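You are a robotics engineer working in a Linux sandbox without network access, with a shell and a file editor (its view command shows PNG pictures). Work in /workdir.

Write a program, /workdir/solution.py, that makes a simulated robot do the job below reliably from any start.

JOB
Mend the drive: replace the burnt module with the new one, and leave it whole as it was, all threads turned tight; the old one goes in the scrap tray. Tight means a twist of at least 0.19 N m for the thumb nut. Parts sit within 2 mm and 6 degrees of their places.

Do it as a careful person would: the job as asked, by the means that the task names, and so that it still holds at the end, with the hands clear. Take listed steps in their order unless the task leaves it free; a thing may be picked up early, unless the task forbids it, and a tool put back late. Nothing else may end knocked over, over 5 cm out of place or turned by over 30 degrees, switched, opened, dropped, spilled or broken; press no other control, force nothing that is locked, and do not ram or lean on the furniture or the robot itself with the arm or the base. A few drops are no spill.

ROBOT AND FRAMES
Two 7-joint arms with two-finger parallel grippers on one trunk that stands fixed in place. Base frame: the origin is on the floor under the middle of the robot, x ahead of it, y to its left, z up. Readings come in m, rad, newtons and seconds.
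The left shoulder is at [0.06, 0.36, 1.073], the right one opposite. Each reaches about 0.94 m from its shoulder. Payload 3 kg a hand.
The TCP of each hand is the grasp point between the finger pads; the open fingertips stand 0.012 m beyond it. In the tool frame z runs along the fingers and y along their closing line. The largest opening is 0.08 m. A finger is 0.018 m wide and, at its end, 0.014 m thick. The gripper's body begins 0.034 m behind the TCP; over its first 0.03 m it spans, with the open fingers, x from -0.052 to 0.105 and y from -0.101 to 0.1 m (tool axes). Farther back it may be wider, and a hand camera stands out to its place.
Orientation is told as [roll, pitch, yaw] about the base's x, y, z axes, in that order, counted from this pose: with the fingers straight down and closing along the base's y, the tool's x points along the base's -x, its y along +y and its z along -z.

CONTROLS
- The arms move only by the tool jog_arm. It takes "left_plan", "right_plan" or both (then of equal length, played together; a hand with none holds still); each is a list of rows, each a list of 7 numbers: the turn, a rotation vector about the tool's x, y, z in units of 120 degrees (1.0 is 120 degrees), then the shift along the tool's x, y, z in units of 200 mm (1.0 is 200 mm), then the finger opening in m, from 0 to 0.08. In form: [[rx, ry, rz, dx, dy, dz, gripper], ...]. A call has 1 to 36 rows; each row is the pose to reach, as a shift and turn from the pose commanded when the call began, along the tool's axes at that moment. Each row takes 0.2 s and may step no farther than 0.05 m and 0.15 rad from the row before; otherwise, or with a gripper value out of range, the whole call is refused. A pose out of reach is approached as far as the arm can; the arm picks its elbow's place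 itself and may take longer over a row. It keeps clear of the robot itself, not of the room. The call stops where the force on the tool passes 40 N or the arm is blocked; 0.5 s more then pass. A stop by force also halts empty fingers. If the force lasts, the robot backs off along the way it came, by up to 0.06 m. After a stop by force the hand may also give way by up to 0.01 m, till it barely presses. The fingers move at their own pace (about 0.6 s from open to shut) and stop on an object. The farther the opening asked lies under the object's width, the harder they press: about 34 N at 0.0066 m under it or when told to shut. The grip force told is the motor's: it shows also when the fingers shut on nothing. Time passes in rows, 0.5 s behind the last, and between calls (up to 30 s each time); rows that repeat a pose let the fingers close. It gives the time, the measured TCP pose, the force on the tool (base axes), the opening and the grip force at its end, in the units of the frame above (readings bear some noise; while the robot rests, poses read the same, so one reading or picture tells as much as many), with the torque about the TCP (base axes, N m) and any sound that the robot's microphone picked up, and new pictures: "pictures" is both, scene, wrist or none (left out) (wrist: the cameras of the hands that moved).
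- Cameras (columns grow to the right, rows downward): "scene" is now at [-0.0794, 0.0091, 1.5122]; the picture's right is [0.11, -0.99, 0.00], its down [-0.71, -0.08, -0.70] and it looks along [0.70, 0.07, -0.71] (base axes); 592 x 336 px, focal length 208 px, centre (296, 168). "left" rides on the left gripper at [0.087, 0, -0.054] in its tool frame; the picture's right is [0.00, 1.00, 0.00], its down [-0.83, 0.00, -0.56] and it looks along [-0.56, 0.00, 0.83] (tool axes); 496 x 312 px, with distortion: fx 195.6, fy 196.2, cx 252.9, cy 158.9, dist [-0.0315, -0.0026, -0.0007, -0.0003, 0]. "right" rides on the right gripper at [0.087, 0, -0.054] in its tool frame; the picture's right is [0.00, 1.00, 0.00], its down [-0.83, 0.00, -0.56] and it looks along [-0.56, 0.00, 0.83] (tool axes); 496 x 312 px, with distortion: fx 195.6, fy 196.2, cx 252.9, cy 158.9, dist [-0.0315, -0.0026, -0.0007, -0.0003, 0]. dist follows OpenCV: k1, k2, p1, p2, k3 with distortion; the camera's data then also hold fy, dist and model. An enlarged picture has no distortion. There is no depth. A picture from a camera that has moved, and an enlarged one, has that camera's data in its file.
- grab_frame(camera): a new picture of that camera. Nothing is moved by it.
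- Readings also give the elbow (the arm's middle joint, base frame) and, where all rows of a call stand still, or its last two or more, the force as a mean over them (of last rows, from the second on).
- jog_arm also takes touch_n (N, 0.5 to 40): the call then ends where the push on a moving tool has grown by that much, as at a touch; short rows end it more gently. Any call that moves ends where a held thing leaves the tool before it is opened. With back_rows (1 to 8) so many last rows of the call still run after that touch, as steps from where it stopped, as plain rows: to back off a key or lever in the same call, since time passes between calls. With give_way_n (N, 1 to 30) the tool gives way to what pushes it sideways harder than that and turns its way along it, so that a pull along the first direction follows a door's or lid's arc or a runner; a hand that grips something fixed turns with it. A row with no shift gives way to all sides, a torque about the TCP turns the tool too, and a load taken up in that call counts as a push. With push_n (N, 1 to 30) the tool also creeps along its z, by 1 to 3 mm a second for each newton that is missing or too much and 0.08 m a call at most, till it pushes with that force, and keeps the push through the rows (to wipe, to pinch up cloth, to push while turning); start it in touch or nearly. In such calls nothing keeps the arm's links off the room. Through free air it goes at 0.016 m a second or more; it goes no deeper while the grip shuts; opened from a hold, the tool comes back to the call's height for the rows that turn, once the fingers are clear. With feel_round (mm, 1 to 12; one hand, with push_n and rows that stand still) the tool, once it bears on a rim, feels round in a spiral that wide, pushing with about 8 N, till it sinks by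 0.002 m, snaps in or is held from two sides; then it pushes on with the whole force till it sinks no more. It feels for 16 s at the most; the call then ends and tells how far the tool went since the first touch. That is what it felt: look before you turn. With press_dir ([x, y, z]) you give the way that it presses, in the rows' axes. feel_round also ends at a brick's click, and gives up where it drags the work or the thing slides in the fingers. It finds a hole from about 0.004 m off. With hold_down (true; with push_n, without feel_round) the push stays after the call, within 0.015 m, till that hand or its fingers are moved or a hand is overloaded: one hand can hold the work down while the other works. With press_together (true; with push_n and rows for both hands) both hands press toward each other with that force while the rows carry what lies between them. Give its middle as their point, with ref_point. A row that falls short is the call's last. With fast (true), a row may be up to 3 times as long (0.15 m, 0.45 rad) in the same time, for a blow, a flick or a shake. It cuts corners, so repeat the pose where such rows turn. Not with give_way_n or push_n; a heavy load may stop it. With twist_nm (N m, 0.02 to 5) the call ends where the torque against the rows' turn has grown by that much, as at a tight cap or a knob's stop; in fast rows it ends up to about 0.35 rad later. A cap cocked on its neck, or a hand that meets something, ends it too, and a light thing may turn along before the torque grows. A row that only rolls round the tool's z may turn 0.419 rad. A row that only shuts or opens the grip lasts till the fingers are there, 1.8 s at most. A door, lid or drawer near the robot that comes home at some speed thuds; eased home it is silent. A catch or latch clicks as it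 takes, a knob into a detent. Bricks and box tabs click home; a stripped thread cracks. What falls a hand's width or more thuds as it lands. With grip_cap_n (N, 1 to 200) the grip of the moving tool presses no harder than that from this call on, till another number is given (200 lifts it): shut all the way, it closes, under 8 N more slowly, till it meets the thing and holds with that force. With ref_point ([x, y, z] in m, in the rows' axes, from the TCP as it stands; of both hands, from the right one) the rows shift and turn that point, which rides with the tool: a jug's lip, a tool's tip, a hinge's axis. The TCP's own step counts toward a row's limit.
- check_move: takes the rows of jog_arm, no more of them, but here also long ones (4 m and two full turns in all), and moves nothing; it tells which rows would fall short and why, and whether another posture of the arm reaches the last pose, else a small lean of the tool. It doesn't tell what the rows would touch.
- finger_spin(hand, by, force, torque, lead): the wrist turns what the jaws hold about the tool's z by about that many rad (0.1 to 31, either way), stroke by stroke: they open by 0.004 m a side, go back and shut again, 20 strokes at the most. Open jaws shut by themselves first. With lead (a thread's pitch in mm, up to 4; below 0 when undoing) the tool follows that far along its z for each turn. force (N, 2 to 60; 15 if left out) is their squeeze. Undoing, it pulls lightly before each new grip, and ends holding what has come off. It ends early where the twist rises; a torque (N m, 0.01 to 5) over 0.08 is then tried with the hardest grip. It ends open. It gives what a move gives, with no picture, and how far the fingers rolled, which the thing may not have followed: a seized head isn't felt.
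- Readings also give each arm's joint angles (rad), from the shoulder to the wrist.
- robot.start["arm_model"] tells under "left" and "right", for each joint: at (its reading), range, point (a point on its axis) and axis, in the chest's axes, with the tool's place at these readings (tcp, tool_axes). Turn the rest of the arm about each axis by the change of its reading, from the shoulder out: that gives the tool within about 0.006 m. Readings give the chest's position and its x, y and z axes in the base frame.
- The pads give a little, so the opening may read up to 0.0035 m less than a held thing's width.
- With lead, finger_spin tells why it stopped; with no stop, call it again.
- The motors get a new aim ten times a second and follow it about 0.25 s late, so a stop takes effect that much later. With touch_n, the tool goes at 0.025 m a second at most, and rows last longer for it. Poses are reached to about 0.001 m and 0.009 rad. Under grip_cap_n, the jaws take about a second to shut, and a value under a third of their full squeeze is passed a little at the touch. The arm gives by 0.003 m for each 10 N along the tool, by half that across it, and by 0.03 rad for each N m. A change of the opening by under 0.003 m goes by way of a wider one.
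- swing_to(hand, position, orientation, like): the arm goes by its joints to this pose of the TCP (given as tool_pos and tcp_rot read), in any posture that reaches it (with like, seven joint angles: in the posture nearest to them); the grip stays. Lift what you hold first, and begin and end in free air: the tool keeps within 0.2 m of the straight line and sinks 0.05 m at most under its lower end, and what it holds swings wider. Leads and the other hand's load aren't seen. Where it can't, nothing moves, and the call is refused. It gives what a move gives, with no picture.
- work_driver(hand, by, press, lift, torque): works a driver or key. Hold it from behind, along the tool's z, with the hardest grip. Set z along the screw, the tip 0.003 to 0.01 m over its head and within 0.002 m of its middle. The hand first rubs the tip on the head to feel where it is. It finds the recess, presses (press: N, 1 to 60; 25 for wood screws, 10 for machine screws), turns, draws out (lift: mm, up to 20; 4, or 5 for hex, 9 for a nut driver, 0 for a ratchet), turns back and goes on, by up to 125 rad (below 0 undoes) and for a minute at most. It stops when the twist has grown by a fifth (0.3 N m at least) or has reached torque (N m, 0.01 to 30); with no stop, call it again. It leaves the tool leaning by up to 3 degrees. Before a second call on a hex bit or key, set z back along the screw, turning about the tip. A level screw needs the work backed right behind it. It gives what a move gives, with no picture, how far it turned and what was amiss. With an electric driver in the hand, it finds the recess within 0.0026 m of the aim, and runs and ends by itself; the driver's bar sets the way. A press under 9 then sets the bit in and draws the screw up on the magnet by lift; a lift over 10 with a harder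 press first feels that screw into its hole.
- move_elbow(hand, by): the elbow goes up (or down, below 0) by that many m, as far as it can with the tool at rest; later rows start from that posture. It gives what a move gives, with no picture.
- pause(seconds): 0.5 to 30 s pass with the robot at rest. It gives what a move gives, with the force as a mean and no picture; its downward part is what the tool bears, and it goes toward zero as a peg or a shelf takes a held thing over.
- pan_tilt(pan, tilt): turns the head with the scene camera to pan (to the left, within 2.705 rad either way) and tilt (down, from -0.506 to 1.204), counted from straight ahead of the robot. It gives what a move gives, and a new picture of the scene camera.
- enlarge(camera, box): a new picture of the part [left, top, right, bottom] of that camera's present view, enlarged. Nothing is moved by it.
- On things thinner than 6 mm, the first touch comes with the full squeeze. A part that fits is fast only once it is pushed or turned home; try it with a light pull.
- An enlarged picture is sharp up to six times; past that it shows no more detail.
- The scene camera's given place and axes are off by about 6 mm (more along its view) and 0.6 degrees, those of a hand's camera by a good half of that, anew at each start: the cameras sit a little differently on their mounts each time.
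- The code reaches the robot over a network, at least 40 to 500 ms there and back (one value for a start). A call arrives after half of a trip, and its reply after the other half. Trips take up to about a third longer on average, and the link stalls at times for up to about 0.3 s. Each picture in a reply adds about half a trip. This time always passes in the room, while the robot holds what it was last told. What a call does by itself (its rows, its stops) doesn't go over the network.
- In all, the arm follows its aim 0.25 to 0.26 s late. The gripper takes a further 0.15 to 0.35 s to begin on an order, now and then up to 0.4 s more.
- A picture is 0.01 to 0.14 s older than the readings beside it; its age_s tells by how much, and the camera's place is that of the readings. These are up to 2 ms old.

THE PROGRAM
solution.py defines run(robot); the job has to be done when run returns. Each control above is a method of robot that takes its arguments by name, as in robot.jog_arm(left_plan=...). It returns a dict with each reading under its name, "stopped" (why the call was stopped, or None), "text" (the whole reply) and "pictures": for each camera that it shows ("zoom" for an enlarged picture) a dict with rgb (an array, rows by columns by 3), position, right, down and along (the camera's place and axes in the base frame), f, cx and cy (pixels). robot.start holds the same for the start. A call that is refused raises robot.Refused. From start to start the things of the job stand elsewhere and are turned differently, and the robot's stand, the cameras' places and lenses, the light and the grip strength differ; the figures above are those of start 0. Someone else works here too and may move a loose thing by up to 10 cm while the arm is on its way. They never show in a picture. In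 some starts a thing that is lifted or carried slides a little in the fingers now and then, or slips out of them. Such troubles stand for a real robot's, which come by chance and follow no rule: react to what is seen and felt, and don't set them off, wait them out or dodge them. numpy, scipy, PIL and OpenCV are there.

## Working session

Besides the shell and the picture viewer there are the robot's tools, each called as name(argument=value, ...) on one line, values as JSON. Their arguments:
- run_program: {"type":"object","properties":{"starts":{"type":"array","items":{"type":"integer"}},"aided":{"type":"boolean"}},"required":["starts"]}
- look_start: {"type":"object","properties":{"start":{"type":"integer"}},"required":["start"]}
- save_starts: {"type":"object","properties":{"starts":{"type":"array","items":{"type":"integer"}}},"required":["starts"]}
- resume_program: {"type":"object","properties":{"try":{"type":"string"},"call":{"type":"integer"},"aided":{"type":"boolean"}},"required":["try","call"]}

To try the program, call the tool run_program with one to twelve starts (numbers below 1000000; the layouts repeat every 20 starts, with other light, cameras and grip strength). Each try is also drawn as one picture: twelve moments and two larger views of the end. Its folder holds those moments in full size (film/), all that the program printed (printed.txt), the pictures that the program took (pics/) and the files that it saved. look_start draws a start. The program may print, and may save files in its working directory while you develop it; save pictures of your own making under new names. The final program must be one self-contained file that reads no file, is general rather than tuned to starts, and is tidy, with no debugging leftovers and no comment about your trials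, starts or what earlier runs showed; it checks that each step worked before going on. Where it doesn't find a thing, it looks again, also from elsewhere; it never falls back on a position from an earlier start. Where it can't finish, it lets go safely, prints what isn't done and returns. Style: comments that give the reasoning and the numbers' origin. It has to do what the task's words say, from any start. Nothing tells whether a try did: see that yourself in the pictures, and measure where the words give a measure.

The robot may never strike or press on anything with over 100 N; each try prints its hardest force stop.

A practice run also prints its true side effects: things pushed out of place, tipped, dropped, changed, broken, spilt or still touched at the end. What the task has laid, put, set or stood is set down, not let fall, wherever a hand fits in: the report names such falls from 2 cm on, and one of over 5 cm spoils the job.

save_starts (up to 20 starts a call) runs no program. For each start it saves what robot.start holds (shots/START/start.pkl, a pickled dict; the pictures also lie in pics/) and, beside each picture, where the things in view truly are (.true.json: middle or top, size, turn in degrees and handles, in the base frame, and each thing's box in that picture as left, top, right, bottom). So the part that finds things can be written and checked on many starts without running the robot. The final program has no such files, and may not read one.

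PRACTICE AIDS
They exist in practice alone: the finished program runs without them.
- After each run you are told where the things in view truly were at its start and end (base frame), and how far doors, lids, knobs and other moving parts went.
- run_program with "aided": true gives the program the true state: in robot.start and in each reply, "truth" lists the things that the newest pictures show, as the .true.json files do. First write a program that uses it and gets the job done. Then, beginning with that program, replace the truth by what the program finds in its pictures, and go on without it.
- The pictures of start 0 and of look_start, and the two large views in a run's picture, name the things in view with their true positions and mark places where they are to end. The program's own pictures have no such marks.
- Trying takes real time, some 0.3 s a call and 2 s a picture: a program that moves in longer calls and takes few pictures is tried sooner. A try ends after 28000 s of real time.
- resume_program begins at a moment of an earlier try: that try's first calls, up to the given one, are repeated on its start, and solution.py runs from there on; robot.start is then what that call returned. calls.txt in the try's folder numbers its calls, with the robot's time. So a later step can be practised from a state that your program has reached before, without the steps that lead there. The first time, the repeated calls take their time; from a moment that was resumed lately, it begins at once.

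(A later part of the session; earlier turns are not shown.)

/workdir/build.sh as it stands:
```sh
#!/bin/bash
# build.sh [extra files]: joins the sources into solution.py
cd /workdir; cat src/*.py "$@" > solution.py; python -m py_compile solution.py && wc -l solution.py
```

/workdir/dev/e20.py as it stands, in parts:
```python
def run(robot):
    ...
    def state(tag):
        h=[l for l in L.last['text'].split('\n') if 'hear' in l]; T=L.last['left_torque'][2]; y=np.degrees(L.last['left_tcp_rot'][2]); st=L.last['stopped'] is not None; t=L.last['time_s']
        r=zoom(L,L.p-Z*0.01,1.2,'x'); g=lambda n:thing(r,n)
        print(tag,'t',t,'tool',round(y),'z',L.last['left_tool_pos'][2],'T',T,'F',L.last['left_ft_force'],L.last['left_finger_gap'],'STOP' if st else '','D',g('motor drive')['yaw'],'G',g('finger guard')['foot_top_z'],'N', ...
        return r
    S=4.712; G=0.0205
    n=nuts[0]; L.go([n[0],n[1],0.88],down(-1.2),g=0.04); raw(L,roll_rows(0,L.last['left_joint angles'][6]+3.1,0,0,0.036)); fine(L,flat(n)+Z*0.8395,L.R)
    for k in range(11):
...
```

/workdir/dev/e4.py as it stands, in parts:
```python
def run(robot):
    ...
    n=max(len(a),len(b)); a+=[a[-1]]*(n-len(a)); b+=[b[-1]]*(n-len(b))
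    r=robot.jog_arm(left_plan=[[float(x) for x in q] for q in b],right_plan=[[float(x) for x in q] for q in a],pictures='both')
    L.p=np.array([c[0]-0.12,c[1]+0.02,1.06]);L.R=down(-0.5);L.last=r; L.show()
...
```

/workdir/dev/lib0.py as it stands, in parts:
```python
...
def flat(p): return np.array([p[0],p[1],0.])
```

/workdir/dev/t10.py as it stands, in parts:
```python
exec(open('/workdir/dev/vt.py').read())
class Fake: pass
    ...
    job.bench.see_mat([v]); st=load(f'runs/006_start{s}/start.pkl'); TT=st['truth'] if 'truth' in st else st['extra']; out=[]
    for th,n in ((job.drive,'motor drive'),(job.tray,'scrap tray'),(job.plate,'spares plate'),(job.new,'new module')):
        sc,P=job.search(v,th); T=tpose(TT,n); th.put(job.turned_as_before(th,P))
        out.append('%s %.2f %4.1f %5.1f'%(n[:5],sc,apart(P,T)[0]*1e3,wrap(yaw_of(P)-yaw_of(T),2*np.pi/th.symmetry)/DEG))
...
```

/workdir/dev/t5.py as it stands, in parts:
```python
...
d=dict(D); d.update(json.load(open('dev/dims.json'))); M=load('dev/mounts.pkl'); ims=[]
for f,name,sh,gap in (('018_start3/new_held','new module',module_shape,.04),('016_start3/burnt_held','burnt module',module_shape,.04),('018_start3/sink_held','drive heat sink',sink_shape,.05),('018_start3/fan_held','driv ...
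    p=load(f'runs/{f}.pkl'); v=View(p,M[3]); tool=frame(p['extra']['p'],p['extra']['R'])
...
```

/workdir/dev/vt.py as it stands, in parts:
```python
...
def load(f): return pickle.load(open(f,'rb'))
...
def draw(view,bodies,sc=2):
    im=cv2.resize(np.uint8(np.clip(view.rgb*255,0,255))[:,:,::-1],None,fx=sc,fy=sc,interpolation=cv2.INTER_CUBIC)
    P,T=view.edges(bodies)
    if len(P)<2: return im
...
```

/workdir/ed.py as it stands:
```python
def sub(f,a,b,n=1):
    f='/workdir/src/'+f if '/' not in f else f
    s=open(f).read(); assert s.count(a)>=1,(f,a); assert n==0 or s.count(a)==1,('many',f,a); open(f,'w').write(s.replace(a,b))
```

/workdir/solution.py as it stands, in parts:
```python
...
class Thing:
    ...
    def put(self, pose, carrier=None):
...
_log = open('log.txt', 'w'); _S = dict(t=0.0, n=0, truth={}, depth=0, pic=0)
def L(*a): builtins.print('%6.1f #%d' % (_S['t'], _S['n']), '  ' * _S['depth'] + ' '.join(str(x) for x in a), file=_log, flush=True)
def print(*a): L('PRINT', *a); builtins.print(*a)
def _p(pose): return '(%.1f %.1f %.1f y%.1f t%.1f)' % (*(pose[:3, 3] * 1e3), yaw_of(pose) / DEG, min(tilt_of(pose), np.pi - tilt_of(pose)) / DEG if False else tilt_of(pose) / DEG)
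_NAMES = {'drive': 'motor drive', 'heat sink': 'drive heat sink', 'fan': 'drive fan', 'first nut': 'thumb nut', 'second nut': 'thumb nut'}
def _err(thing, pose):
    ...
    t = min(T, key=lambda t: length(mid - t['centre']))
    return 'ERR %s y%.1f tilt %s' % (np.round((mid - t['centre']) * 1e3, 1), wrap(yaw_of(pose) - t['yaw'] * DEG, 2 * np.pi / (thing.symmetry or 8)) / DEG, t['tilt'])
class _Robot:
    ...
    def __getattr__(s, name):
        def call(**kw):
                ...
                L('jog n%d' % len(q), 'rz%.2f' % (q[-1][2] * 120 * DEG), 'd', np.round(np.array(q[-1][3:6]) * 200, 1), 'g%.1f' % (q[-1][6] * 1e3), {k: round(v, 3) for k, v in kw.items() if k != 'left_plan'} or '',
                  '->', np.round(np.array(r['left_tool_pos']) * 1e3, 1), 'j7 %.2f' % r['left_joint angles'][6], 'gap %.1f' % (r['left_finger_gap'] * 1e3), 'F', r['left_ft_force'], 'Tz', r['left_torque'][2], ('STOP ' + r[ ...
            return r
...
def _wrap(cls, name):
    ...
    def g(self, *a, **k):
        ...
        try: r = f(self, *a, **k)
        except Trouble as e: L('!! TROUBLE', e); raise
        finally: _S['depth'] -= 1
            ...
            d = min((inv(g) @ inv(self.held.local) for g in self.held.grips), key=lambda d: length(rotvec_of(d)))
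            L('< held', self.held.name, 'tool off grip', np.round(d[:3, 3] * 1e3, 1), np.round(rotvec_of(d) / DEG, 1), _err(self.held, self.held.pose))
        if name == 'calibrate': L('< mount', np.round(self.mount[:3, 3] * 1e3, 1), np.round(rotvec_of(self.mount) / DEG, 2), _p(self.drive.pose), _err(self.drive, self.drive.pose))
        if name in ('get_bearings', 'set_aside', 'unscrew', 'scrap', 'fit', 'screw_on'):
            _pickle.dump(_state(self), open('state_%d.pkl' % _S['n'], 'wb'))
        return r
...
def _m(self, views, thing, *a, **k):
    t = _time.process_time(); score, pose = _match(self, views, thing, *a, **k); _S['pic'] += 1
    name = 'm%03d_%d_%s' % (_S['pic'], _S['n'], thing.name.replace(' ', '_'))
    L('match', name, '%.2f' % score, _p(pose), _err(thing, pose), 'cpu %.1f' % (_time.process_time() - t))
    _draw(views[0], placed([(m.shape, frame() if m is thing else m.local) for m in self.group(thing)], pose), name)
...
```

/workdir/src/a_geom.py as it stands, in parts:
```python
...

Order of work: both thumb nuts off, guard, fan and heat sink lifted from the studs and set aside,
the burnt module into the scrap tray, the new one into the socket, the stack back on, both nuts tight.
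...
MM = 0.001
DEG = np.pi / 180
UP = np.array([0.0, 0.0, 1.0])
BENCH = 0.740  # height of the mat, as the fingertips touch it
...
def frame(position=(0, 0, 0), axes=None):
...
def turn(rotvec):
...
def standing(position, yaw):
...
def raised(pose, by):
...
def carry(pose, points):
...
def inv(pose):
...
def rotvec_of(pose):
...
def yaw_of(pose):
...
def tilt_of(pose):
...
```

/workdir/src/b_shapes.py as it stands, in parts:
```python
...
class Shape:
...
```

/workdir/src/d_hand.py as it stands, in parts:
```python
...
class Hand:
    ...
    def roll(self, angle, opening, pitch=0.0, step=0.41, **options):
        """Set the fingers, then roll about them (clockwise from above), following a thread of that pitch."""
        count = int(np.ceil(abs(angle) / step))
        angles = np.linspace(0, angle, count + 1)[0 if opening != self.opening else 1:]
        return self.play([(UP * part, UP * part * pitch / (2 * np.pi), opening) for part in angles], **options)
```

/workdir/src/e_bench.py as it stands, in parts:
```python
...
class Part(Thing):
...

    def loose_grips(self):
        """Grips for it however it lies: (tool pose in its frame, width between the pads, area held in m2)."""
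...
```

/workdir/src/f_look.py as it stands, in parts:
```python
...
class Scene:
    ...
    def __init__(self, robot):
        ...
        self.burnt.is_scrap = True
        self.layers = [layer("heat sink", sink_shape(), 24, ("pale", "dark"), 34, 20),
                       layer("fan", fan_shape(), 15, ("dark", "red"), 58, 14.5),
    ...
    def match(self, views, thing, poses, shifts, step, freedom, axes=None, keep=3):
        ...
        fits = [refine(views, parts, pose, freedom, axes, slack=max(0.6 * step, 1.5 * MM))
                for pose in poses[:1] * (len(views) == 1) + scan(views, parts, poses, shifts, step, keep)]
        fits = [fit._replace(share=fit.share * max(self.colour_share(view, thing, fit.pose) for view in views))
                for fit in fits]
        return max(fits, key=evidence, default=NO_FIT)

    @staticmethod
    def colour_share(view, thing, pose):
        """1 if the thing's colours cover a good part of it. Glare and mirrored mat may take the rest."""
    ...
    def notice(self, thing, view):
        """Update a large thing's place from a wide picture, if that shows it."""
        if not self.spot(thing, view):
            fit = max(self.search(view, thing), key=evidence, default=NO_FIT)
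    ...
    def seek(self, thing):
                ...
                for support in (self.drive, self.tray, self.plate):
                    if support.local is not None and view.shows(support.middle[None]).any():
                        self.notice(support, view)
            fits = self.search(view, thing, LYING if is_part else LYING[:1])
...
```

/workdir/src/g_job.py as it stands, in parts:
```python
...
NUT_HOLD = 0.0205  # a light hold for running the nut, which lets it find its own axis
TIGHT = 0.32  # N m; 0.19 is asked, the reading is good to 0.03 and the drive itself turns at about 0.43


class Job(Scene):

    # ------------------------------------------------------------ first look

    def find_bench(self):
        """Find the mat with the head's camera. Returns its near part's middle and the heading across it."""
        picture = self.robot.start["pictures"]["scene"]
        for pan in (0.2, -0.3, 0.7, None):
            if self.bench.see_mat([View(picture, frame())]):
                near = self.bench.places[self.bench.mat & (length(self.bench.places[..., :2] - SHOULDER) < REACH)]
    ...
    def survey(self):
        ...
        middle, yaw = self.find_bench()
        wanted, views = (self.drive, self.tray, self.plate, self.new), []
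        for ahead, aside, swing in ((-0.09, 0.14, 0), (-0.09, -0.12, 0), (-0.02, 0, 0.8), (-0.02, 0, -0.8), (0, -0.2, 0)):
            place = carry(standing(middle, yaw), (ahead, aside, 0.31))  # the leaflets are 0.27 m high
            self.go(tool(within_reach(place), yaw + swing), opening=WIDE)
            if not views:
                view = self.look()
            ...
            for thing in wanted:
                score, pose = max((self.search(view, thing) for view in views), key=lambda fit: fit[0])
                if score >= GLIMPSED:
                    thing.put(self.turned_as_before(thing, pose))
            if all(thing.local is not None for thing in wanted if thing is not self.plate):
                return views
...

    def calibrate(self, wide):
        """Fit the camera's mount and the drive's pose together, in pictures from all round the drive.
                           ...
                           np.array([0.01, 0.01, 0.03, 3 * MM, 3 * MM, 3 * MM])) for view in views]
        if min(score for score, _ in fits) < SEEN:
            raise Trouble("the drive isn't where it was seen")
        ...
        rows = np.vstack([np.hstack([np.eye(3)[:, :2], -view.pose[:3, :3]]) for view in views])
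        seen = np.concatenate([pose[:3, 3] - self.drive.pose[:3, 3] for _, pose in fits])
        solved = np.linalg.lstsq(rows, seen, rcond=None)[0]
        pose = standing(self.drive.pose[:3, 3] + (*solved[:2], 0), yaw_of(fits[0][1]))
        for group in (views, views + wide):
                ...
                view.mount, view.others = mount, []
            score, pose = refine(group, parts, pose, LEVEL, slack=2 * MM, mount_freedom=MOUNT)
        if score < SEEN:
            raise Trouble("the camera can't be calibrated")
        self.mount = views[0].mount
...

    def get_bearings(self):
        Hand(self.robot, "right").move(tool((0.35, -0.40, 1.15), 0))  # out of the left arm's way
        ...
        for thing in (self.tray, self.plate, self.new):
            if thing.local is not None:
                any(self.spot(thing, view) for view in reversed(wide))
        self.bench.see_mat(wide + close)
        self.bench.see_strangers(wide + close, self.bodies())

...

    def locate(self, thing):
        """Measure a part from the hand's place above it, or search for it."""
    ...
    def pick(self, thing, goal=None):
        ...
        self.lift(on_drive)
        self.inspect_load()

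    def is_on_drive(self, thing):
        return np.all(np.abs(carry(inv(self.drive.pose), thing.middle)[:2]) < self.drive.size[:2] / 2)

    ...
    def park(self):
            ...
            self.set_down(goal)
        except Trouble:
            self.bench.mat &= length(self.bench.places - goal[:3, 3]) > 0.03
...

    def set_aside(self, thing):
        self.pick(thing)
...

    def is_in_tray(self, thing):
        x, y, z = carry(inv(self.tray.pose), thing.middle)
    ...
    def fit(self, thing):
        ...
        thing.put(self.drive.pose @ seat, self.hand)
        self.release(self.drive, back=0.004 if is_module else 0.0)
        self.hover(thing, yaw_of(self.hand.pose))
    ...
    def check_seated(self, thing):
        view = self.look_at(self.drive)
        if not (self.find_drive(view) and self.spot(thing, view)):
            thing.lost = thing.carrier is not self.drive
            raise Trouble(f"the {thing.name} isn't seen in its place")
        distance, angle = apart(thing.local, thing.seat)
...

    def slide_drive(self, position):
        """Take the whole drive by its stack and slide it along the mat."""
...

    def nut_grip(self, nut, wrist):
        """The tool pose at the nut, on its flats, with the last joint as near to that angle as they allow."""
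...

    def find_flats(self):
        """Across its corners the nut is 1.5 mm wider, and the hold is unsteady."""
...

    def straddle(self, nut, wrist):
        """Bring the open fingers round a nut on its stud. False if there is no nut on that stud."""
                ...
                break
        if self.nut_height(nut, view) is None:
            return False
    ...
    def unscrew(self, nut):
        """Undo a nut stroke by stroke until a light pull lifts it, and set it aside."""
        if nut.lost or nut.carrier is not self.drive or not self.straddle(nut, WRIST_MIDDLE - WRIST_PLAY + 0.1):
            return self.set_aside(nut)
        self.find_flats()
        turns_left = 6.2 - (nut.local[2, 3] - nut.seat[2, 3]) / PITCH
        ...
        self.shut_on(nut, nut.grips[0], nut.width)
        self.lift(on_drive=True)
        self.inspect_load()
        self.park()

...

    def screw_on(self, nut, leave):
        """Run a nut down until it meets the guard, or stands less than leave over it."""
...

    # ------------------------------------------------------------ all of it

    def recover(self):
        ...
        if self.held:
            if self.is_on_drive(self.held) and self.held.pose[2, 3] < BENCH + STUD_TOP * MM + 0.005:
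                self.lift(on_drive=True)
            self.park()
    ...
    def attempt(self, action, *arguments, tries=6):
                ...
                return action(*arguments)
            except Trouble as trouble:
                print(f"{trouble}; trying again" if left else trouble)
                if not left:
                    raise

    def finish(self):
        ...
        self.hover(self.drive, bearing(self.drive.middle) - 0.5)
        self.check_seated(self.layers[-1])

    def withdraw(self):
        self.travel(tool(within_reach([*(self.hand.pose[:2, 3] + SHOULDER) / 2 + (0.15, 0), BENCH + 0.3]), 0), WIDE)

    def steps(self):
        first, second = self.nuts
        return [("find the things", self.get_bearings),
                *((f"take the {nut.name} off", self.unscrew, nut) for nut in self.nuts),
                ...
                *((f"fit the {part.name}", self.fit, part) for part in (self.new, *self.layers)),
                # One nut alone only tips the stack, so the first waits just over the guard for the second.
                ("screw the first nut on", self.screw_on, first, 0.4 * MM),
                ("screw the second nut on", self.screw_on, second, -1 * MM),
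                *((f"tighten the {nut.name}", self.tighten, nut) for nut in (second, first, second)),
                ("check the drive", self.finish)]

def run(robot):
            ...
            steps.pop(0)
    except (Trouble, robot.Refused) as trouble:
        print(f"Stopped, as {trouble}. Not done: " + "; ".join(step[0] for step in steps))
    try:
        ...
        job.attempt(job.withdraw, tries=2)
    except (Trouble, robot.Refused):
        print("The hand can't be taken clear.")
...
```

```bash
cd /workdir; cat > /tmp/e3.py <<'EOF'
from ed import sub
G='g_job.py'
sub(G,'''TIGHT = 0.32  # N m; 0.19 is asked, the reading is good to 0.03 and the drive itself turns at about 0.43
''','''TIGHT = 0.38  # N m: 0.19 is asked, the guard rubs with up to 0.18, and the whole drive turns at about 0.43
''')
sub(G,'''class Job(Scene):

''','''class Job(Scene):
    """The steps of the job. Each can be begun anew after a Trouble, from whatever state that left."""

    def __init__(self, robot):
        super().__init__(robot)
        self.dragged = np.zeros(3)  # how far the drive was slid
        self.tried = []  # tool poses of the grips tried on fallen parts

''')
sub(G,'''        wanted, views = (self.drive, self.tray, self.plate, self.new), []
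''','''        wanted, views = (self.drive, self.tray, self.plate, self.new), []
        for thing in wanted:
            thing.put(None)
''')
sub(G,'''            self.go(tool(within_reach(place), yaw + swing), opening=WIDE)
''','''            self.go(raised(self.hand.pose, max(0, place[2] - self.hand.pose[2, 3])),
                    tool(within_reach(place), yaw + swing), opening=WIDE)
''')
sub(G,'''                score, pose = max((self.search(view, thing) for view in views), key=lambda fit: fit[0])
                if score >= GLIMPSED:
                    thing.put(self.turned_as_before(thing, pose))
''','''                fit = max((fit for view in views for fit in self.search(view, thing)), key=evidence, default=NO_FIT)
                if fit.share >= GLIMPSED:
                    thing.put(self.turned_as_before(thing, fit.pose))
''')
sub(G,'''        if min(score for score, _ in fits) < SEEN:''','''        if min(fit.share for fit in fits) < SEEN:''')
sub(G,'''[pose[:3, 3] - self.drive.pose[:3, 3] for _, pose in fits]''','''[fit.pose[:3, 3] - self.drive.pose[:3, 3] for fit in fits]''')
sub(G,'''yaw_of(fits[0][1]))''','''yaw_of(fits[0].pose))''')
sub(G,'''            score, pose = refine(group, parts, pose, LEVEL, slack=2 * MM, mount_freedom=MOUNT)
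        if score < SEEN:
            raise Trouble("the camera can't be calibrated")''','''            pose = refine(group, parts, pose, LEVEL, slack=2 * MM, mount_freedom=MOUNT).pose
        if any(refine([view], parts, pose, 0 * LEVEL).share < 0.85 * fit.share for view, fit in zip(views, fits)):
            raise Trouble("the pictures of the drive don't agree")''')
s=open('src/'+G).read()
a=s.index('    def locate(self'); b=s.index('    def is_in_tray')
s=s[:a]+'''    def locate(self, thing, goal):
        """Measure a part from right above it, or search for it."""
        for _ in range(3):
            if thing.lost:
                break
            self.hover(thing, yaw_of(thing.pose @ self.best_grip(thing, goal)))
            view = self.look_at(thing.carrier or thing)
            if thing.carrier is not self.drive or self.find_drive(view):
                if self.spot(thing, view):
                    return
                break
        self.seek(thing)

    def is_on_drive(self, thing):
        return np.all(np.abs(carry(inv(self.drive.pose), thing.middle)[:2]) < self.drive.size[:2] / 2 + 0.01)

    def way_out(self, thing, pose):
        """For a module between the studs, the level direction out to the side of the tool pose; else zero."""
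        x, y, z = carry(inv(self.drive.pose), thing.middle)
        if thing not in (self.burnt, self.new) or abs(x) > 0.012 or abs(y) > 0.025 or z > 0.045:
            return np.zeros(3)
        return self.drive.pose[:3, 1] * np.sign(carry(inv(self.drive.pose) @ pose, (0, 0, -0.05))[1])

    def best_grip(self, thing, goal):
        cloud, relief = hand_cloud(thing.width + 0.01), self.bench.relief(self.bodies(but=[thing]), 0)
        return min(thing.grips, key=lambda grip: sum(self.awkwardness(pose @ grip, cloud, relief)
                                                     for pose in (thing.pose, goal) if pose is not None))

    def loose_grip(self, thing):
        """A free grip, with its width, on a part that lies anyhow: a new one that is firm and rights the part."""
        options, cloud, relief = [], hand_cloud(thing.width + 0.012), self.bench.relief([], 0)
        for grip, width, area in thing.loose_grips():
            pose = thing.pose @ grip
            if self.bench.headroom(relief, carry(pose, cloud)) > 1.5 * MM:
                lever = length((carry(pose, (0, 0, 0.006)) - thing.middle)[:2])
                again = sum(np.all(np.array(apart(pose, other)) < (0.01, 20 * DEG)) for other in self.tried)
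                cost = (thing.rest(grip)[0] + 20 * MM ** 2 / area + 10 * lever + 0.1 * (np.pi - tilt_of(pose))
                        + self.awkwardness(pose, cloud, relief) + 0.6 * again)
                options.append((cost, grip, width))
        for _, grip, width in sorted(options, key=lambda option: option[0]):
            if self.is_free(thing.pose @ grip, width + 0.012):
                self.tried.append(thing.pose @ grip)
                return grip, width
        raise Trouble(f"there is no room for the fingers round the {thing.name}")

    def shut_on(self, thing, grip, width):
        self.hand.grip(0.0)
        if abs(self.hand.gap + 0.001 - width) > 0.003:  # the pads give about 1 mm
            raise Trouble(f"the fingers didn't close on the {thing.name}")
        self.grasped = self.hand.gap
        thing.put(self.hand.pose @ inv(grip), self.hand)

    def take(self, thing, grip, width):
        """Shut the fingers on a part with the tool at grip, and lift it clear."""
        target = thing.pose @ grip
        above = thing.shape.highest(thing.pose) + 0.019 - target[2, 3]  # the fingertips 5 mm over its top
        out = self.way_out(thing, target)  # the fingers pass the studs by 2 mm only, so they come from the side
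        self.travel(frame(0.03 * out) @ raised(target, above + 0.01), width + (0.010 if out.any() else 0.014))
        thing.lose()  # should it not end in the fingers, they may have pushed it
        self.settle(frame(0.004 * out) @ raised(target, above))
        if self.touch(target, 10, step=4 * MM) > 3 * MM:
            raise Trouble(f"the fingers met something on the way to the {thing.name}")
        if length((self.hand.pose - target)[:3, 3]) > 0.8 * MM:
            self.go(target)
        if thing in self.nuts and tilt_of(target) > 175 * DEG:
            self.find_flats(WRIST_MIDDLE)
        self.shut_on(thing, grip, width)
        self.lift()
        self.inspect_load()

    def pick(self, thing, goal=None):
        """Take a part from wherever it is, with a grip that also suits the goal pose.

        One that has fallen is first stood up on the mat, in up to three moves. Scrap is taken as it lies.
        """
        for _ in range(5):
            self.locate(thing, goal)
            grip = self.best_grip(thing, goal)
            if thing.carrier is self.drive or (tilt_of(thing.pose) < 4 * DEG
                                               and self.is_free(thing.pose @ grip, thing.width + 0.01)):
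                return self.take(thing, grip, thing.width)
            self.take(thing, *self.loose_grip(thing))
            if thing.is_scrap:
                return None
            self.park()
        raise Trouble(f"the {thing.name} can't be stood up")

    def lift(self):
        """Straight up, just clear of the ground or else off the studs; a module leaves between them."""
        thing, start = self.held, self.hand.pose
        out = self.way_out(thing, start)
        if out.any():
            self.go(raised(start, 0.016), frame(0.01 * out) @ raised(start, 0.018), step=0.005)
            self.go(frame(0.06 * out) @ raised(start, 0.018), step=0.02)
        elif self.is_on_drive(thing) and thing not in (self.burnt, self.new):
            self.go(raised(start, BENCH + STUD_TOP * MM + SPARE + 0.002 - thing.shape.lowest(thing.pose)), step=0.006)
        else:
            self.go(raised(start, SPARE + 0.004), step=0.006)

    def release(self, carrier=None):
        thing, start = self.held, self.hand.pose
        thing.put(thing.pose, carrier)
        out = self.way_out(thing, start)
        self.hand.grip(min(WIDE, self.hand.gap + 0.011))
        self.go(frame(0.004 * out) @ raised(start, 0.012), frame(0.012 * out) @ raised(start, 0.03), step=0.01)

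    def over(self, place):
        """The tool pose in which the load touches the place, a frame on its support."""
        grip = inv(self.held.local)
        return place @ self.held.rest(grip)[1] @ grip

    def set_down(self, place, carrier=None):
        """Lower the load until it stands on the place, and let go."""
        thing, target = self.held, self.over(place)
        distance, angle = apart(self.hand.pose, raised(target, SPARE))
        if distance > 0.015 or angle > 3 * DEG:
            self.travel(raised(target, SPARE))
        if self.touch(raised(target, -4 * MM), 5) > 8 * MM:
            raise Trouble(f"something is in the way under the {thing.name}")
        settled = place @ thing.rest(inv(thing.local))[2]
        thing.put(frame((self.hand.pose - target)[:3, 3] * (1, 1, 0)) @ settled, self.hand)
        self.release(carrier)
        if tilt_of(settled) > DEG or apart(settled, self.hand.pose @ inv(target) @ place)[1] > 3 * DEG:
            thing.lose()

    def parking_place(self):
        """A place for the load on free mat nearby, with room for the hand and away from the edge."""
        thing, bench, over = self.held, self.bench, self.over(frame())
        relief, cloud = bench.relief(self.bodies(), 6 * MM), hand_cloud(min(WIDE, thing.width + 0.02))
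        room = bench.distance(bench.mat & (relief < BENCH + MM))
        radius = max(thing.size[0] / 2, 0.034)  # the open fingers need that much round a small part
        wanted = radius + (0.015 if tilt_of(over) > 155 * DEG else 0.1)  # and a leaning hand much more
        cost = (length(bench.places - self.hand.pose[:3, 3] * (1, 1, 0) - UP * BENCH)
                + 6 * np.maximum(0, wanted - room) + 2 * np.maximum(0, 0.1 - bench.distance(bench.top))
                + 30 * np.maximum(0, length(bench.places[..., :2] - SHOULDER) - REACH + 0.02))
        cost = np.where(room > radius, cost, np.inf)[::5, ::5]
        nearest = [k for k in np.argsort(cost, axis=None)[:120] if np.isfinite(cost.flat[k])]
        if not nearest:
            raise Trouble(f"there is no room to set the {thing.name} down")
        yaw = yaw_of(self.hand.pose) - yaw_of(over)
        options = [(cost.flat[k], standing(bench.places[::5, ::5].reshape(-1, 3)[k], yaw + swing))
                   for k in nearest for swing in np.arange(8) * np.pi / 4]
        return min(options, key=lambda option: option[0] + self.awkwardness(option[1] @ over, cloud, relief))[1]

    def park(self):
        place = self.parking_place()
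        try:
            self.travel(raised(self.over(place), SPARE + 0.004))
            self.inspect_load()
            self.set_down(place)
        except Trouble:
            self.bench.mat &= length(self.bench.places - place[:3, 3]) > 0.03
            raise

    # ------------------------------------------------------------ the parts' ways

    def set_aside(self, thing):
        self.pick(thing)
        self.park()

    def scrap(self, thing):
        """Lay the burnt module flat in the middle of the tray."""
        self.pick(thing)
        for _ in range(3):
            cloud, relief = hand_cloud(thing.width + 0.012), self.bench.relief(self.bodies(), 2 * MM)
            over = self.over(frame())
            place = min((standing(UP * 4 * MM, yaw) for yaw in np.arange(24) * 15 * DEG),
                        key=lambda place: self.awkwardness(self.tray.pose @ place @ over, cloud, relief))
            if thing.rest(inv(thing.local))[0] > 0.5 or not self.is_free(self.tray.pose @ place @ over, self.hand.gap):
                raise Trouble(f"the {thing.name} can't be laid in the tray from this grip")
            self.travel(raised(self.tray.pose @ place @ over, 0.04))
            expected = self.tray.pose
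            if not self.spot(self.tray):
                self.seek(self.tray)
            elif apart(expected, self.tray.pose)[0] < 0.015:
                break
        else:
            raise Trouble("the tray doesn't stay put")
        self.inspect_load()
        self.set_down(self.tray.pose @ place, self.tray)
        self.locate(thing, None)
        if not self.is_in_tray(thing):
            raise Trouble(f"the {thing.name} isn't in the tray")

'''+s[b:]
open('src/'+G,'w').write(s)
sub(G,'''            self.inspect_load()
            if not self.find_drive():
                raise Trouble("the drive was moved")
            self.settle(aim())''','''            if not self.inspect_load():
                raise Trouble(f"the {self.held.name} isn't seen in the fingers")
            if not self.find_drive():
                raise Trouble("the drive was moved")
            self.settle(aim())''')
sub(G,'''        self.release(self.drive, back=0.004 if is_module else 0.0)''','''        self.release(self.drive)''')
sub(G,'''        if not (self.find_drive(view) and self.spot(thing, view)):
            thing.lost = thing.carrier is not self.drive
            raise Trouble(f"the {thing.name} isn't seen in its place")''','''        if not self.find_drive(view):
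            view = self.look_at(self.drive)
        if not self.spot(thing, view):
            raise Trouble(f"the {thing.name} isn't seen in its place")''')
s=open('src/'+G).read()
a=s.index('    def slide_drive('); b=s.index('    def nut_grip')
s=s[:a]+'''    def slide_drive(self, way):
        """Take the whole drive by its stack and slide it along the mat."""
        fan = self.layers[1]
        cloud, relief = hand_cloud(WIDE), self.bench.relief([], 0)
        grip = min((grip @ turn((0, lean, 0)) for grip in fan.grips for lean in (0, -0.17, 0.17)),
                   key=lambda grip: self.awkwardness(fan.pose @ grip, cloud, relief))
        self.hover(self.drive, yaw_of(fan.pose @ grip))
        if not self.find_drive():
            raise Trouble("the drive was moved")
        target = raised(fan.pose @ grip, 0.001)
        short = max(0, stretch_of(target) - 0.8)  # the wide fingers make up for what the arm lacks
        target[:2, 3] -= short * (target[:2, 3] - SHOULDER) / length(target[:2, 3] - SHOULDER)
        self.travel(raised(target, 0.04), WIDE)
        self.settle(raised(target, 0.028))
        if self.touch(target, 10, step=4 * MM) > 3 * MM:
            raise Trouble("the fingers met something on the way to the drive")
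        self.hand.grip(0.0)
        start, before = self.hand.pose, self.drive.pose
        self.go(raised(start, 0.002), frame(way) @ raised(start, 0.002), frame(way) @ start, step=0.003)
        self.drive.put(frame((self.hand.pose - start)[:3, 3] * (1, 1, 0)) @ before)
        self.dragged += (self.drive.pose - before)[:3, 3]
        self.hand.grip(0.07)
        self.go(raised(self.hand.pose, 0.045), step=0.015)
        self.hover(self.drive, yaw_of(self.hand.pose))
        self.find_drive()

    def bring_within_reach(self):
        """Turning a nut needs the hand upright over it, which a stretched arm can't do."""
        far = max((carry(self.drive.pose, nut.seat[:3, 3])[:2] - SHOULDER for nut in self.nuts), key=length)
        if length(far) > REACH + 0.008:
            self.slide_drive(-np.array([*far, 0]) * (1 - (REACH - 0.002) / length(far)))

    def slide_back(self):
        """Leave the drive within 2 cm of where it stood; the last bit may be beyond the arm."""
        if length(self.dragged) > 0.03:
            self.slide_drive(self.dragged * (0.02 / length(self.dragged) - 1))

'''+s[b:]
a=s.index('    def find_flats'); b=s.index('    def straddle')
s=s[:a]+'''    def find_flats(self, wrist):
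        """Across its corners the nut is 1.5 mm wider, and the hold is unsteady; roll towards that wrist angle then."""
        self.hand.grip(NUT_HOLD)
        if self.hand.gap > 0.0246:
            self.hand.roll(np.copysign(np.pi / 8, wrap(wrist_of(self.hand.pose) - wrist)), NUT_OPEN)

'''+s[b:]
a=s.index('    def screw_on'); b=s.index('    # ------------------------------------------------------------ all of it')
s=s[:a]+'''    def screw_on(self, nut):
        """Run a nut down until it meets the guard."""
        if nut.carrier is not self.drive or not self.straddle(nut, WRIST_MIDDLE + WRIST_PLAY):
            self.start_nut(nut)
        stops = low_strokes = 0
        for _ in range(18):
            view = self.look_at(self.drive)
            height = self.nut_height(nut, view) if self.find_drive(view) else None
            if height is None:
                raise Trouble(f"the {nut.name} isn't seen on its stud")
            low_strokes += height < 1.5 * MM
            if (low_strokes and stops) or low_strokes > 4:
                return
            if stops > 1:
                self.unscrew(nut)
                raise Trouble(f"the {nut.name} was cocked")
            target = tool(carry(nut.pose, nut.grips[0][:3, 3]), yaw_of(self.hand.pose))
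            if apart(self.hand.pose, target)[0] > 0.8 * MM:
                self.go(target)
            self.hand.grip(NUT_HOLD)
            start = self.hand.wrist
            options = {"push_n": 4, "step": 0.3} if height > 5.6 * MM else {"twist_nm": 0.12, "pitch": PITCH}
            stops = stops + 1 if self.hand.roll(STROKE, NUT_HOLD, **options) else 0
            nut.put(standing(nut.pose[:3, 3], yaw_of(self.hand.pose)), self.drive)
            flats = np.clip(round((start - self.hand.wrist) / (np.pi / 4)), 0, 6)
            self.hand.roll(-flats * np.pi / 4, NUT_OPEN)
        raise Trouble(f"the {nut.name} doesn't run down")

    def tighten(self, nut):
        """Turn a nut with the hardest grip, in small steps, until it sets the full twist against the resting hand.

        The twist rises evenly over the last half radian. Eight steps at over 0.28 N m are more than that
        takes, so by then pads or drive are giving way, at well over the twist that is asked.
        """
        near = apart(self.hand.pose, self.nut_grip(nut, wrist_of(self.hand.pose)))[0] < 3 * MM
        if not near and not self.straddle(nut, WRIST_MIDDLE + WRIST_PLAY):
            raise Trouble(f"the {nut.name} isn't seen on its stud")
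        self.find_flats(WRIST_MIDDLE)
        self.hand.grip(0.0)
        twists = [0.0]
        while np.mean(twists[-2:]) < TIGHT and sum(twist > 0.28 for twist in twists) < 8:
            if len(twists) > 80:
                raise Trouble(f"the {nut.name} doesn't get tight")
            if self.hand.wrist < WRIST_MIDDLE - WRIST_PLAY:
                self.hand.roll(-np.pi, NUT_OPEN)
                self.hand.grip(0.0)
            self.hand.roll(0.12 if len(twists) > 1 and twists[-1] < 0.22 else 0.045, 0.0, PITCH)
            twists.append(self.hand.twist)
        nut.put(standing(nut.pose[:3, 3], yaw_of(self.hand.pose)), self.drive)
        self.hand.grip(NUT_OPEN)
        self.go(raised(self.hand.pose, 0.03), step=0.01)

'''+s[b:]
open('src/'+G,'w').write(s)
sub(G,'''        if nut.lost or nut.carrier is not self.drive or not self.straddle(nut, WRIST_MIDDLE - WRIST_PLAY + 0.1):
            return self.set_aside(nut)
        self.find_flats()''','''        if nut.carrier is not self.drive or not self.straddle(nut, WRIST_MIDDLE - WRIST_PLAY):
            return self.set_aside(nut)
        self.find_flats(WRIST_MIDDLE - WRIST_PLAY)''')
sub(G,'''        self.lift(on_drive=True)
        self.inspect_load()
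        self.park()''','''        self.lift()
        self.inspect_load()
        return self.park()''')
sub(G,'''            if self.is_on_drive(self.held) and self.held.pose[2, 3] < BENCH + STUD_TOP * MM + 0.005:
                self.lift(on_drive=True)''','''            if self.is_on_drive(self.held) and self.held.pose[2, 3] < BENCH + STUD_TOP * MM + 0.005:
                self.lift()''')
sub(G,'''            except Trouble as trouble:
                print(f"{trouble}; trying again" if left else trouble)
                if not left:
                    raise''','''            except (Trouble, self.robot.Refused) as trouble:
                if not left:
                    raise Trouble(trouble) from trouble
                print(f"Trying again, as {trouble}.")''')
sub(G,'''        self.check_seated(self.layers[-1])

''','''        self.check_seated(self.layers[-1])
        view = self.look_at(self.drive)
        for nut in self.nuts:
            height = self.nut_height(nut, view)
            if height is None or height > 1.5 * MM:
                raise Trouble(f"the {nut.name} isn't seen down on the guard")

''')
sub(G,'''                # One nut alone only tips the stack, so the first waits just over the guard for the second.
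                ("screw the first nut on", self.screw_on, first, 0.4 * MM),
                ("screw the second nut on", self.screw_on, second, -1 * MM),
                *((f"tighten the {nut.name}", self.tighten, nut) for nut in (second, first, second)),
''','''                *((f"screw the {nut.name} on", self.screw_on, nut) for nut in self.nuts),
                *((f"tighten the {nut.name}", self.tighten, nut) for nut in reversed(self.nuts)),
                ("slide the drive back", self.slide_back),
''')
sub(G,'''        first, second = self.nuts
''','')
sub(G,'except (Trouble, robot.Refused) as trouble:\n        print(f"Stopped','except Trouble as trouble:\n        print(f"Stopped')
sub(G,'except (Trouble, robot.Refused):','except Trouble:')
sub('d_hand.py','''        count = int(np.ceil(abs(angle) / step))
''','''        count = max(1, int(np.ceil(abs(angle) / step)))
''')
EOF
python /tmp/e3.py
cat > dev/hook.py <<'EOF'


# ================================================================ DEV HOOK
import builtins, time as _time, pickle as _pickle, traceback as _tb
_log = open('log.txt', 'w'); _S = dict(t=0.0, n=0, truth={}, depth=0, pic=0); _cases = open('cases.pkl', 'wb')
def L(*a): builtins.print('%6.1f #%d' % (_S['t'], _S['n']), '  ' * _S['depth'] + ' '.join(str(x) for x in a), file=_log, flush=True)
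def print(*a): L('PRINT', *a); builtins.print(*a)
def _p(pose): return '(%.1f %.1f %.1f y%.1f t%.1f)' % (*(pose[:3, 3] * 1e3), yaw_of(pose) / DEG, tilt_of(pose) / DEG)
_NAMES = {'drive': 'motor drive', 'heat sink': 'drive heat sink', 'fan': 'drive fan', 'first nut': 'thumb nut', 'second nut': 'thumb nut'}
def _truth(thing, pose):
    T = _S['truth'].get(_NAMES.get(thing.name, thing.name))
    mid = carry(pose, UP * (0.047 if thing.name == 'drive' else thing.size[2] / 2))
    return mid, (min(T, key=lambda t: length(mid - t['centre'])) if T else None)
def _err(thing, pose):
    mid, t = _truth(thing, pose)
    if not t: return ''
    return 'ERR %s y%.1f tilt %s' % (np.round((mid - t['centre']) * 1e3, 1), wrap(yaw_of(pose) - t['yaw'] * DEG, 2 * np.pi / (thing.symmetry or 8)) / DEG, t['tilt'])
class _Robot:
    def __init__(s, robot): s._r = robot; s.start = robot.start; s.Refused = robot.Refused
    def __getattr__(s, name):
        def call(**kw):
            r = getattr(s._r, name)(**kw); _S['n'] += 1; _S['t'] = r.get('time_s', _S['t']); _S['last'] = r
            if r.get('truth') and r.get('pictures'):
                T = r['truth']; T = T['things'] if isinstance(T, dict) else T; _S['truth'] = {}
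                for t in T:
                    if 'centre' in t: _S['truth'].setdefault(t['name'], []).append(t)
            if name == 'jog_arm' and 'left_plan' in kw:
                q = kw['left_plan']; snd = [l for l in r['text'].split('\n') if 'sound' in l or 'hear' in l]
                L('jog n%d' % len(q), 'rz%.2f' % (q[-1][2] * 120 * DEG), 'd', np.round(np.array(q[-1][3:6]) * 200, 1), 'g%.1f' % (q[-1][6] * 1e3), {k: round(v, 3) for k, v in kw.items() if k != 'left_plan'} or '',
                  '->', np.round(np.array(r['left_tool_pos']) * 1e3, 1), 'j7 %.2f' % r['left_joint angles'][6], 'gap %.1f' % (r['left_finger_gap'] * 1e3), 'F', r['left_ft_force'], 'Tz', r['left_torque'][2], ('STOP ' + r['stopped'][:70]) if r['stopped'] else '', snd or '')
            return r
        return call
def _draw(views, bodies, name):
    ims = []
    for view in views:
        k = 1.5 if len(views) == 1 else 1
        im = cv2.resize(np.uint8(np.clip(view.rgb * 255, 0, 255))[:, :, ::-1], None, fx=k, fy=k, interpolation=cv2.INTER_CUBIC)
        P, T, _ = view.edges(bodies)
        if len(P) > 2:
            o, f = view.nearest_edges(P, view.normals(P, T), 0.3 * MM)
            for (u, v), w in zip((view.project(P) + 0.5) * k - 0.5, f):
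                cv2.circle(im, (int(u * 16), int(v * 16)), 12, (0, 255, 0) if w > 0.4 else (255, 0, 255), -1, cv2.LINE_AA, 4)
        ims.append(cv2.resize(im, ims[0].shape[1::-1]) if ims else im)
    cv2.imwrite(name + '.jpg', np.hstack(ims), [cv2.IMWRITE_JPEG_QUALITY, 88])
def _wrap(cls, name):
    f = getattr(cls, name)
    def g(self, *a, **k):
        L('>', name, *[x.name for x in a if isinstance(x, Thing)]); _S['depth'] += 1; t = _time.process_time()
        try: r = f(self, *a, **k)
        except Trouble as e:
            if not getattr(e, 'told', 0): L('!! TROUBLE', e)
            e.told = 1; raise
        finally: _S['depth'] -= 1
        if name in ('spot', 'nut_height', 'straddle', 'confirm'): L('<', name, r, *[_p(x.pose) + ' ' + _err(x, x.pose) for x in a if isinstance(x, Thing)])
        if name == 'loose_grip':
            P = a[0].pose @ r[0]; L('< loose', _p(P), 'lean %.0f' % (np.arcsin(-P[2, 0]) / DEG), 'w %.1f' % (r[1] * 1e3), 'rest %.2f' % a[0].rest(r[0])[0], 'cpu %.1f' % (_time.process_time() - t))
        if name == 'inspect_load':
            d = min((inv(g) @ inv(self.held.local) for g in self.held.grips), key=lambda d: length(rotvec_of(d)))
            L('< held', r, self.held.name, 'tool off grip', np.round(d[:3, 3] * 1e3, 1), np.round(rotvec_of(d) / DEG, 1), _err(self.held, self.held.pose))
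        if name == 'calibrate': L('< mount', np.round(self.mount[:3, 3] * 1e3, 1), np.round(rotvec_of(self.mount) / DEG, 2), _p(self.drive.pose), _err(self.drive, self.drive.pose))
        if name in ('get_bearings', 'set_aside', 'unscrew', 'scrap', 'fit', 'screw_on'):
            _pickle.dump(_state(self), open('state_%d.pkl' % _S['n'], 'wb'))
        return r
    setattr(cls, name, g)
def _things(job): return [job.drive, job.tray, job.plate, *job.parts]
def _poses(job):
    things = _things(job); who = lambda c: None if c is None else 'hand' if c is job.hand else things.index(c)
    return [(who(t.carrier), t.local, t.lost) for t in things]
def _state(job):
    return dict(mount=job.mount, balance=job.balance, offsets=job.offsets, grasped=job.grasped, opening=job.hand.opening, lens={k: v for k, v in job.lens.items()},
                things=_poses(job), mat=job.bench.mat, top=job.bench.top, strangers=job.bench.strangers, dragged=job.dragged)
def _restore(robot, path):
    s = _pickle.load(open(path, 'rb')); robot.start = dict(robot.start); robot.start['pictures'] = {'left': s['lens']}
    job = Job(robot); job.hand.read(robot.start)
    job.mount, job.balance, job.offsets, job.grasped, job.hand.opening = (s[k] for k in ('mount', 'balance', 'offsets', 'grasped', 'opening'))
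    mean = np.mean(job.offsets, 0); job.offset = frame(mean[:3, 3], Rotation.from_matrix(mean[:3, :3]).as_matrix())
    job.bench.mat, job.bench.top, job.bench.strangers = s['mat'], s['top'], s['strangers']; job.dragged = s.get('dragged', np.zeros(3))
    for t, (c, local, lost) in zip(_things(job), s['things']):
        t.carrier, t.local, t.lost = None if c is None else job.hand if c == 'hand' else _things(job)[c], local, lost
    return job
for _n in ('survey calibrate get_bearings spot nut_height inspect_load seek confirm pick take loose_grip lift release set_down park scrap fit line_up check_seated '
           'slide_drive straddle unscrew start_nut screw_on tighten recover set_aside finish withdraw travel').split(): _wrap(Job, _n)
_vinit = View.__init__
def _vi(self, picture, *a, **k):
    _vinit(self, picture, *a, **k); self.meta = {k: v for k, v in picture.items() if k != 'rgb'}; self.call = _S['n']
View.__init__ = _vi
_match = Scene.match
def _m(self, views, thing, *a, **k):
    t = _time.process_time(); fit = _match(self, views, thing, *a, **k); _S['pic'] += 1
    name = 'm%03d_%d_%s' % (_S['pic'], _S['n'], thing.name.replace(' ', '_'))
    L('match', name, '%.2f n%d e%.1f' % (fit.share, min(fit.count, 9999), max(evidence(fit), -9)), _p(fit.pose), _err(thing, fit.pose), 'cpu %.1f' % (_time.process_time() - t))
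    if fit.share > 0.25 or len(views) > 1: _draw(views, placed([(m.shape, frame() if m is thing else m.local) for m in self.group(thing)], fit.pose), name)
    _pickle.dump(dict(name=name, views=[(v.call, v.meta, v.mount, len(v.hand), v.hand[0][1] if v.hand else None, v.hand[0][0].solids if v.hand else None) for v in views], balance=self.balance,
                      hand=self.hand.pose, things=_poses(self), thing=_things(self).index(thing), a=[np.float32(x) if np.ndim(x) else x for x in a], k=k, fit=tuple(fit), truth=_truth(thing, fit.pose)[1]), _cases); _cases.flush()
    return fit
Scene.match = _m
_run = run
def run(robot):
    try: _run(_Robot(robot))
    except Exception: L(_tb.format_exc()); builtins.print('CRASH', _tb.format_exc()[-600:])
EOF
sed -i 's/P,T=view.edges(bodies)/P,T,_=view.edges(bodies)/' dev/vt.py; sed -i 's/sc,P=job.search(v,th);/sc,_,P=max(job.search(v,th),key=evidence);/' dev/t10.py
./build.sh dev/hook.py; python dev/t10.py
```

```text
1851 solution.py
0 [0.67 0.18] -45 motor 0.60  2.6   0.9 | scrap 0.46  1.9  -0.2 | spare 0.70  3.9   0.2 | new m 0.66  3.7   1.6 11.0s
2 [0.61 0.21] -44 motor 0.49  1.7   1.1 | scrap 0.54 12.2  -0.4 | spare 0.53  8.8   0.1 | new m 0.58  9.9   1.6 12.2s
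3 [0.59 0.15] -44 motor 0.52  2.1   1.4 | scrap 0.58  4.4   0.7 | spare 0.68  6.2   0.6 | new m 0.52  6.6   1.0 11.8s
4 [0.6  0.19] -46 motor 0.51  2.7  -0.5 | scrap 0.53  6.8   0.8 | spare 0.61  3.1   0.0 | new m 0.51  1.9   1.4 11.9s
5 [0.63 0.14] -45 motor 0.49  3.7   0.2 | scrap 0.51  4.2   0.1 | spare 0.62  3.2  -0.1 | new m 0.42  2.4   2.2 11.8s
6 [0.61 0.07] -46 motor 0.57  9.8   0.4 | scrap 0.53 12.7  -1.1 | spare 0.59 10.1  -0.2 | new m 0.54  8.4   1.4 11.7s
8 [0.6  0.04] -45 motor 0.49  2.9   0.8 | scrap 0.49  6.8  -0.5 | spare 0.60  4.2   0.8 | new m 0.49  6.2   2.1 11.4s
9 [0.59 0.16] -45 motor 0.51  3.3   0.5 | scrap 0.48  8.6  -0.0 | spare 0.67  3.5  -0.6 | new m 0.53  3.2  -0.6 12.1s
14 [0.61 0.11] -45 motor 0.55  5.5   0.9 | scrap 0.56  9.9  -0.6 | spare 0.53  7.4   0.7 | new m 0.52  6.8   2.7 11.3s
15 [0.61 0.08] -45 motor 0.57  4.3   0.1 | scrap 0.56  5.0   0.2 | spare 0.72  3.8  -0.6 | new m 0.54  2.0  -1.9 10.4s
17 [0.63 0.08] -45 motor 0.45  2.4  -1.0 | scrap 0.55  1.7  -1.4 | spare 0.60  1.2  -0.7 | new m 0.38  9.1  88.8 11.3s
19 [0.6  0.01] -45 motor 0.58  0.9   0.8 | scrap 0.58  2.4  -0.6 | spare 0.80  0.7   0.5 | new m 0.62  0.9   1.1 17.6s
```

```bash
cd /workdir; cat > /tmp/e4.py <<'EOF'
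from ed import sub
sub('f_look.py','poses[:1] * (len(views) == 1) + scan','poses[:1] + scan')
sub('f_look.py','''        return max(fits, key=evidence, default=NO_FIT)

    @staticmethod
    def colour_share''','''        return max(fits, key=evidence)

    @staticmethod
    def colour_share''')
sub('f_look.py','''        """Update a large thing's place from a wide picture, if that shows it."""
        if not self.spot(thing, view):''','''        """Update a thing's place from a wide picture, if that should show it."""
        if thing.local is not None and view.shows(thing.middle[None]).any() and not self.spot(thing, view):''')
sub('f_look.py','''                    if support.local is not None and view.shows(support.middle[None]).any():
                        self.notice(support, view)''','''                    self.notice(support, view)''')
sub('g_job.py','''            if thing.local is not None:
                any(self.spot(thing, view) for view in reversed(wide))
''','''            for view in wide:
                self.notice(thing, view)
''')
EOF
python /tmp/e4.py; cat >> dev/vt.py <<'EOF'
class Fake: pass
def pic(run,n):
    f=glob.glob(f'/workdir/runs/{run}/pics/{n:03d}_*.json')[0]; p=json.load(open(f)); p['rgb']=cv2.imread(f[:-4]+'png')[:,:,::-1]; return p
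def things_of(job): return [job.drive,job.tray,job.plate,*job.parts]
def set_things(job,L):
    for t,(c,local,lost) in zip(things_of(job),L): t.carrier,t.local,t.lost=None if c is None else job.hand if c=='hand' else things_of(job)[c],local,lost
def restore(run,n):
    s=load(f'/workdir/runs/{run}/state_{n}.pkl'); r=Fake(); r.start=load('/workdir/shots/0/start.pkl'); job=Job(r); job.lens=s['lens']
    job.mount,job.balance,job.offsets=s['mount'],s['balance'],s['offsets']; mean=np.mean(job.offsets,0); job.offset=frame(mean[:3,3],Rotation.from_matrix(mean[:3,:3]).as_matrix())
    job.bench.mat,job.bench.top,job.bench.strangers=s['mat'],s['top'],s['strangers']; set_things(job,s['things']); return job
def P(pose): return '(%.1f %.1f %.1f y%.1f t%.1f)'%(*(pose[:3,3]*1e3),yaw_of(pose)/DEG,tilt_of(pose)/DEG)
EOF
ls runs/025_start5/state* runs/025_start6/state*; cat > dev/t20.py <<'EOF'
exec(open('/workdir/dev/vt.py').read())
import re
for run in ('025_start5','025_start0'):
  st=sorted(int(re.findall(r'state_(\d+)',f)[0]) for f in glob.glob(f'runs/{run}/state_*'))
  log=open(f'runs/{run}/log.txt').read()
  for n,name,rest in re.findall(r'#(\d+) +< held (.*?) tool off grip(.*)',log):
    n=int(n); job=restore(run,max(s for s in st if s<n)); th=[t for t in job.parts if t.name==name][0]
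    p=pic(run,n); v=View(p,job.mount,job.balance); job.hand.pose=v.told@inv(job.offset); job.hand.gap=th.width-0.001
    v.hand=[(fingers_shape(job.hand.gap),job.hand.pose)]; th.carrier,th.local=job.hand,inv(th.grips[0]); job.look_at=lambda t:v
    m=job.match; fits=[]; job.match=lambda *a,**k:(fits.append(m(*a,**k)),fits[-1])[1]
    ok=job.inspect_load(); d=inv(th.grips[0])@inv(th.local)
    print(run,n,name,ok,'%.2f n%d'%fits[-1][:2],np.round(d[:3,3]*1e3,1),np.round(rotvec_of(d)/DEG,1),'   OLD',re.sub(r' +',' ',rest)[:75])
EOF
python dev/t20.py
```

```text
runs/025_start5/state_106.pkl
runs/025_start5/state_12.pkl
runs/025_start5/state_120.pkl
runs/025_start5/state_134.pkl
runs/025_start5/state_176.pkl
runs/025_start5/state_52.pkl
runs/025_start5/state_91.pkl
runs/025_start6/state_109.pkl
runs/025_start6/state_12.pkl
runs/025_start6/state_123.pkl
runs/025_start6/state_139.pkl
runs/025_start6/state_48.pkl
runs/025_start6/state_93.pklTraceback (most recent call last):
  File "/workdir/dev/t20.py", line 8, in <module>
    p=pic(run,n); v=View(p,job.mount,job.balance); job.hand.pose=v.told@inv(job.offset); job.hand.gap=th.width-0.001
  File "<string>", line 24, in pic
IndexError: list index out of range
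```

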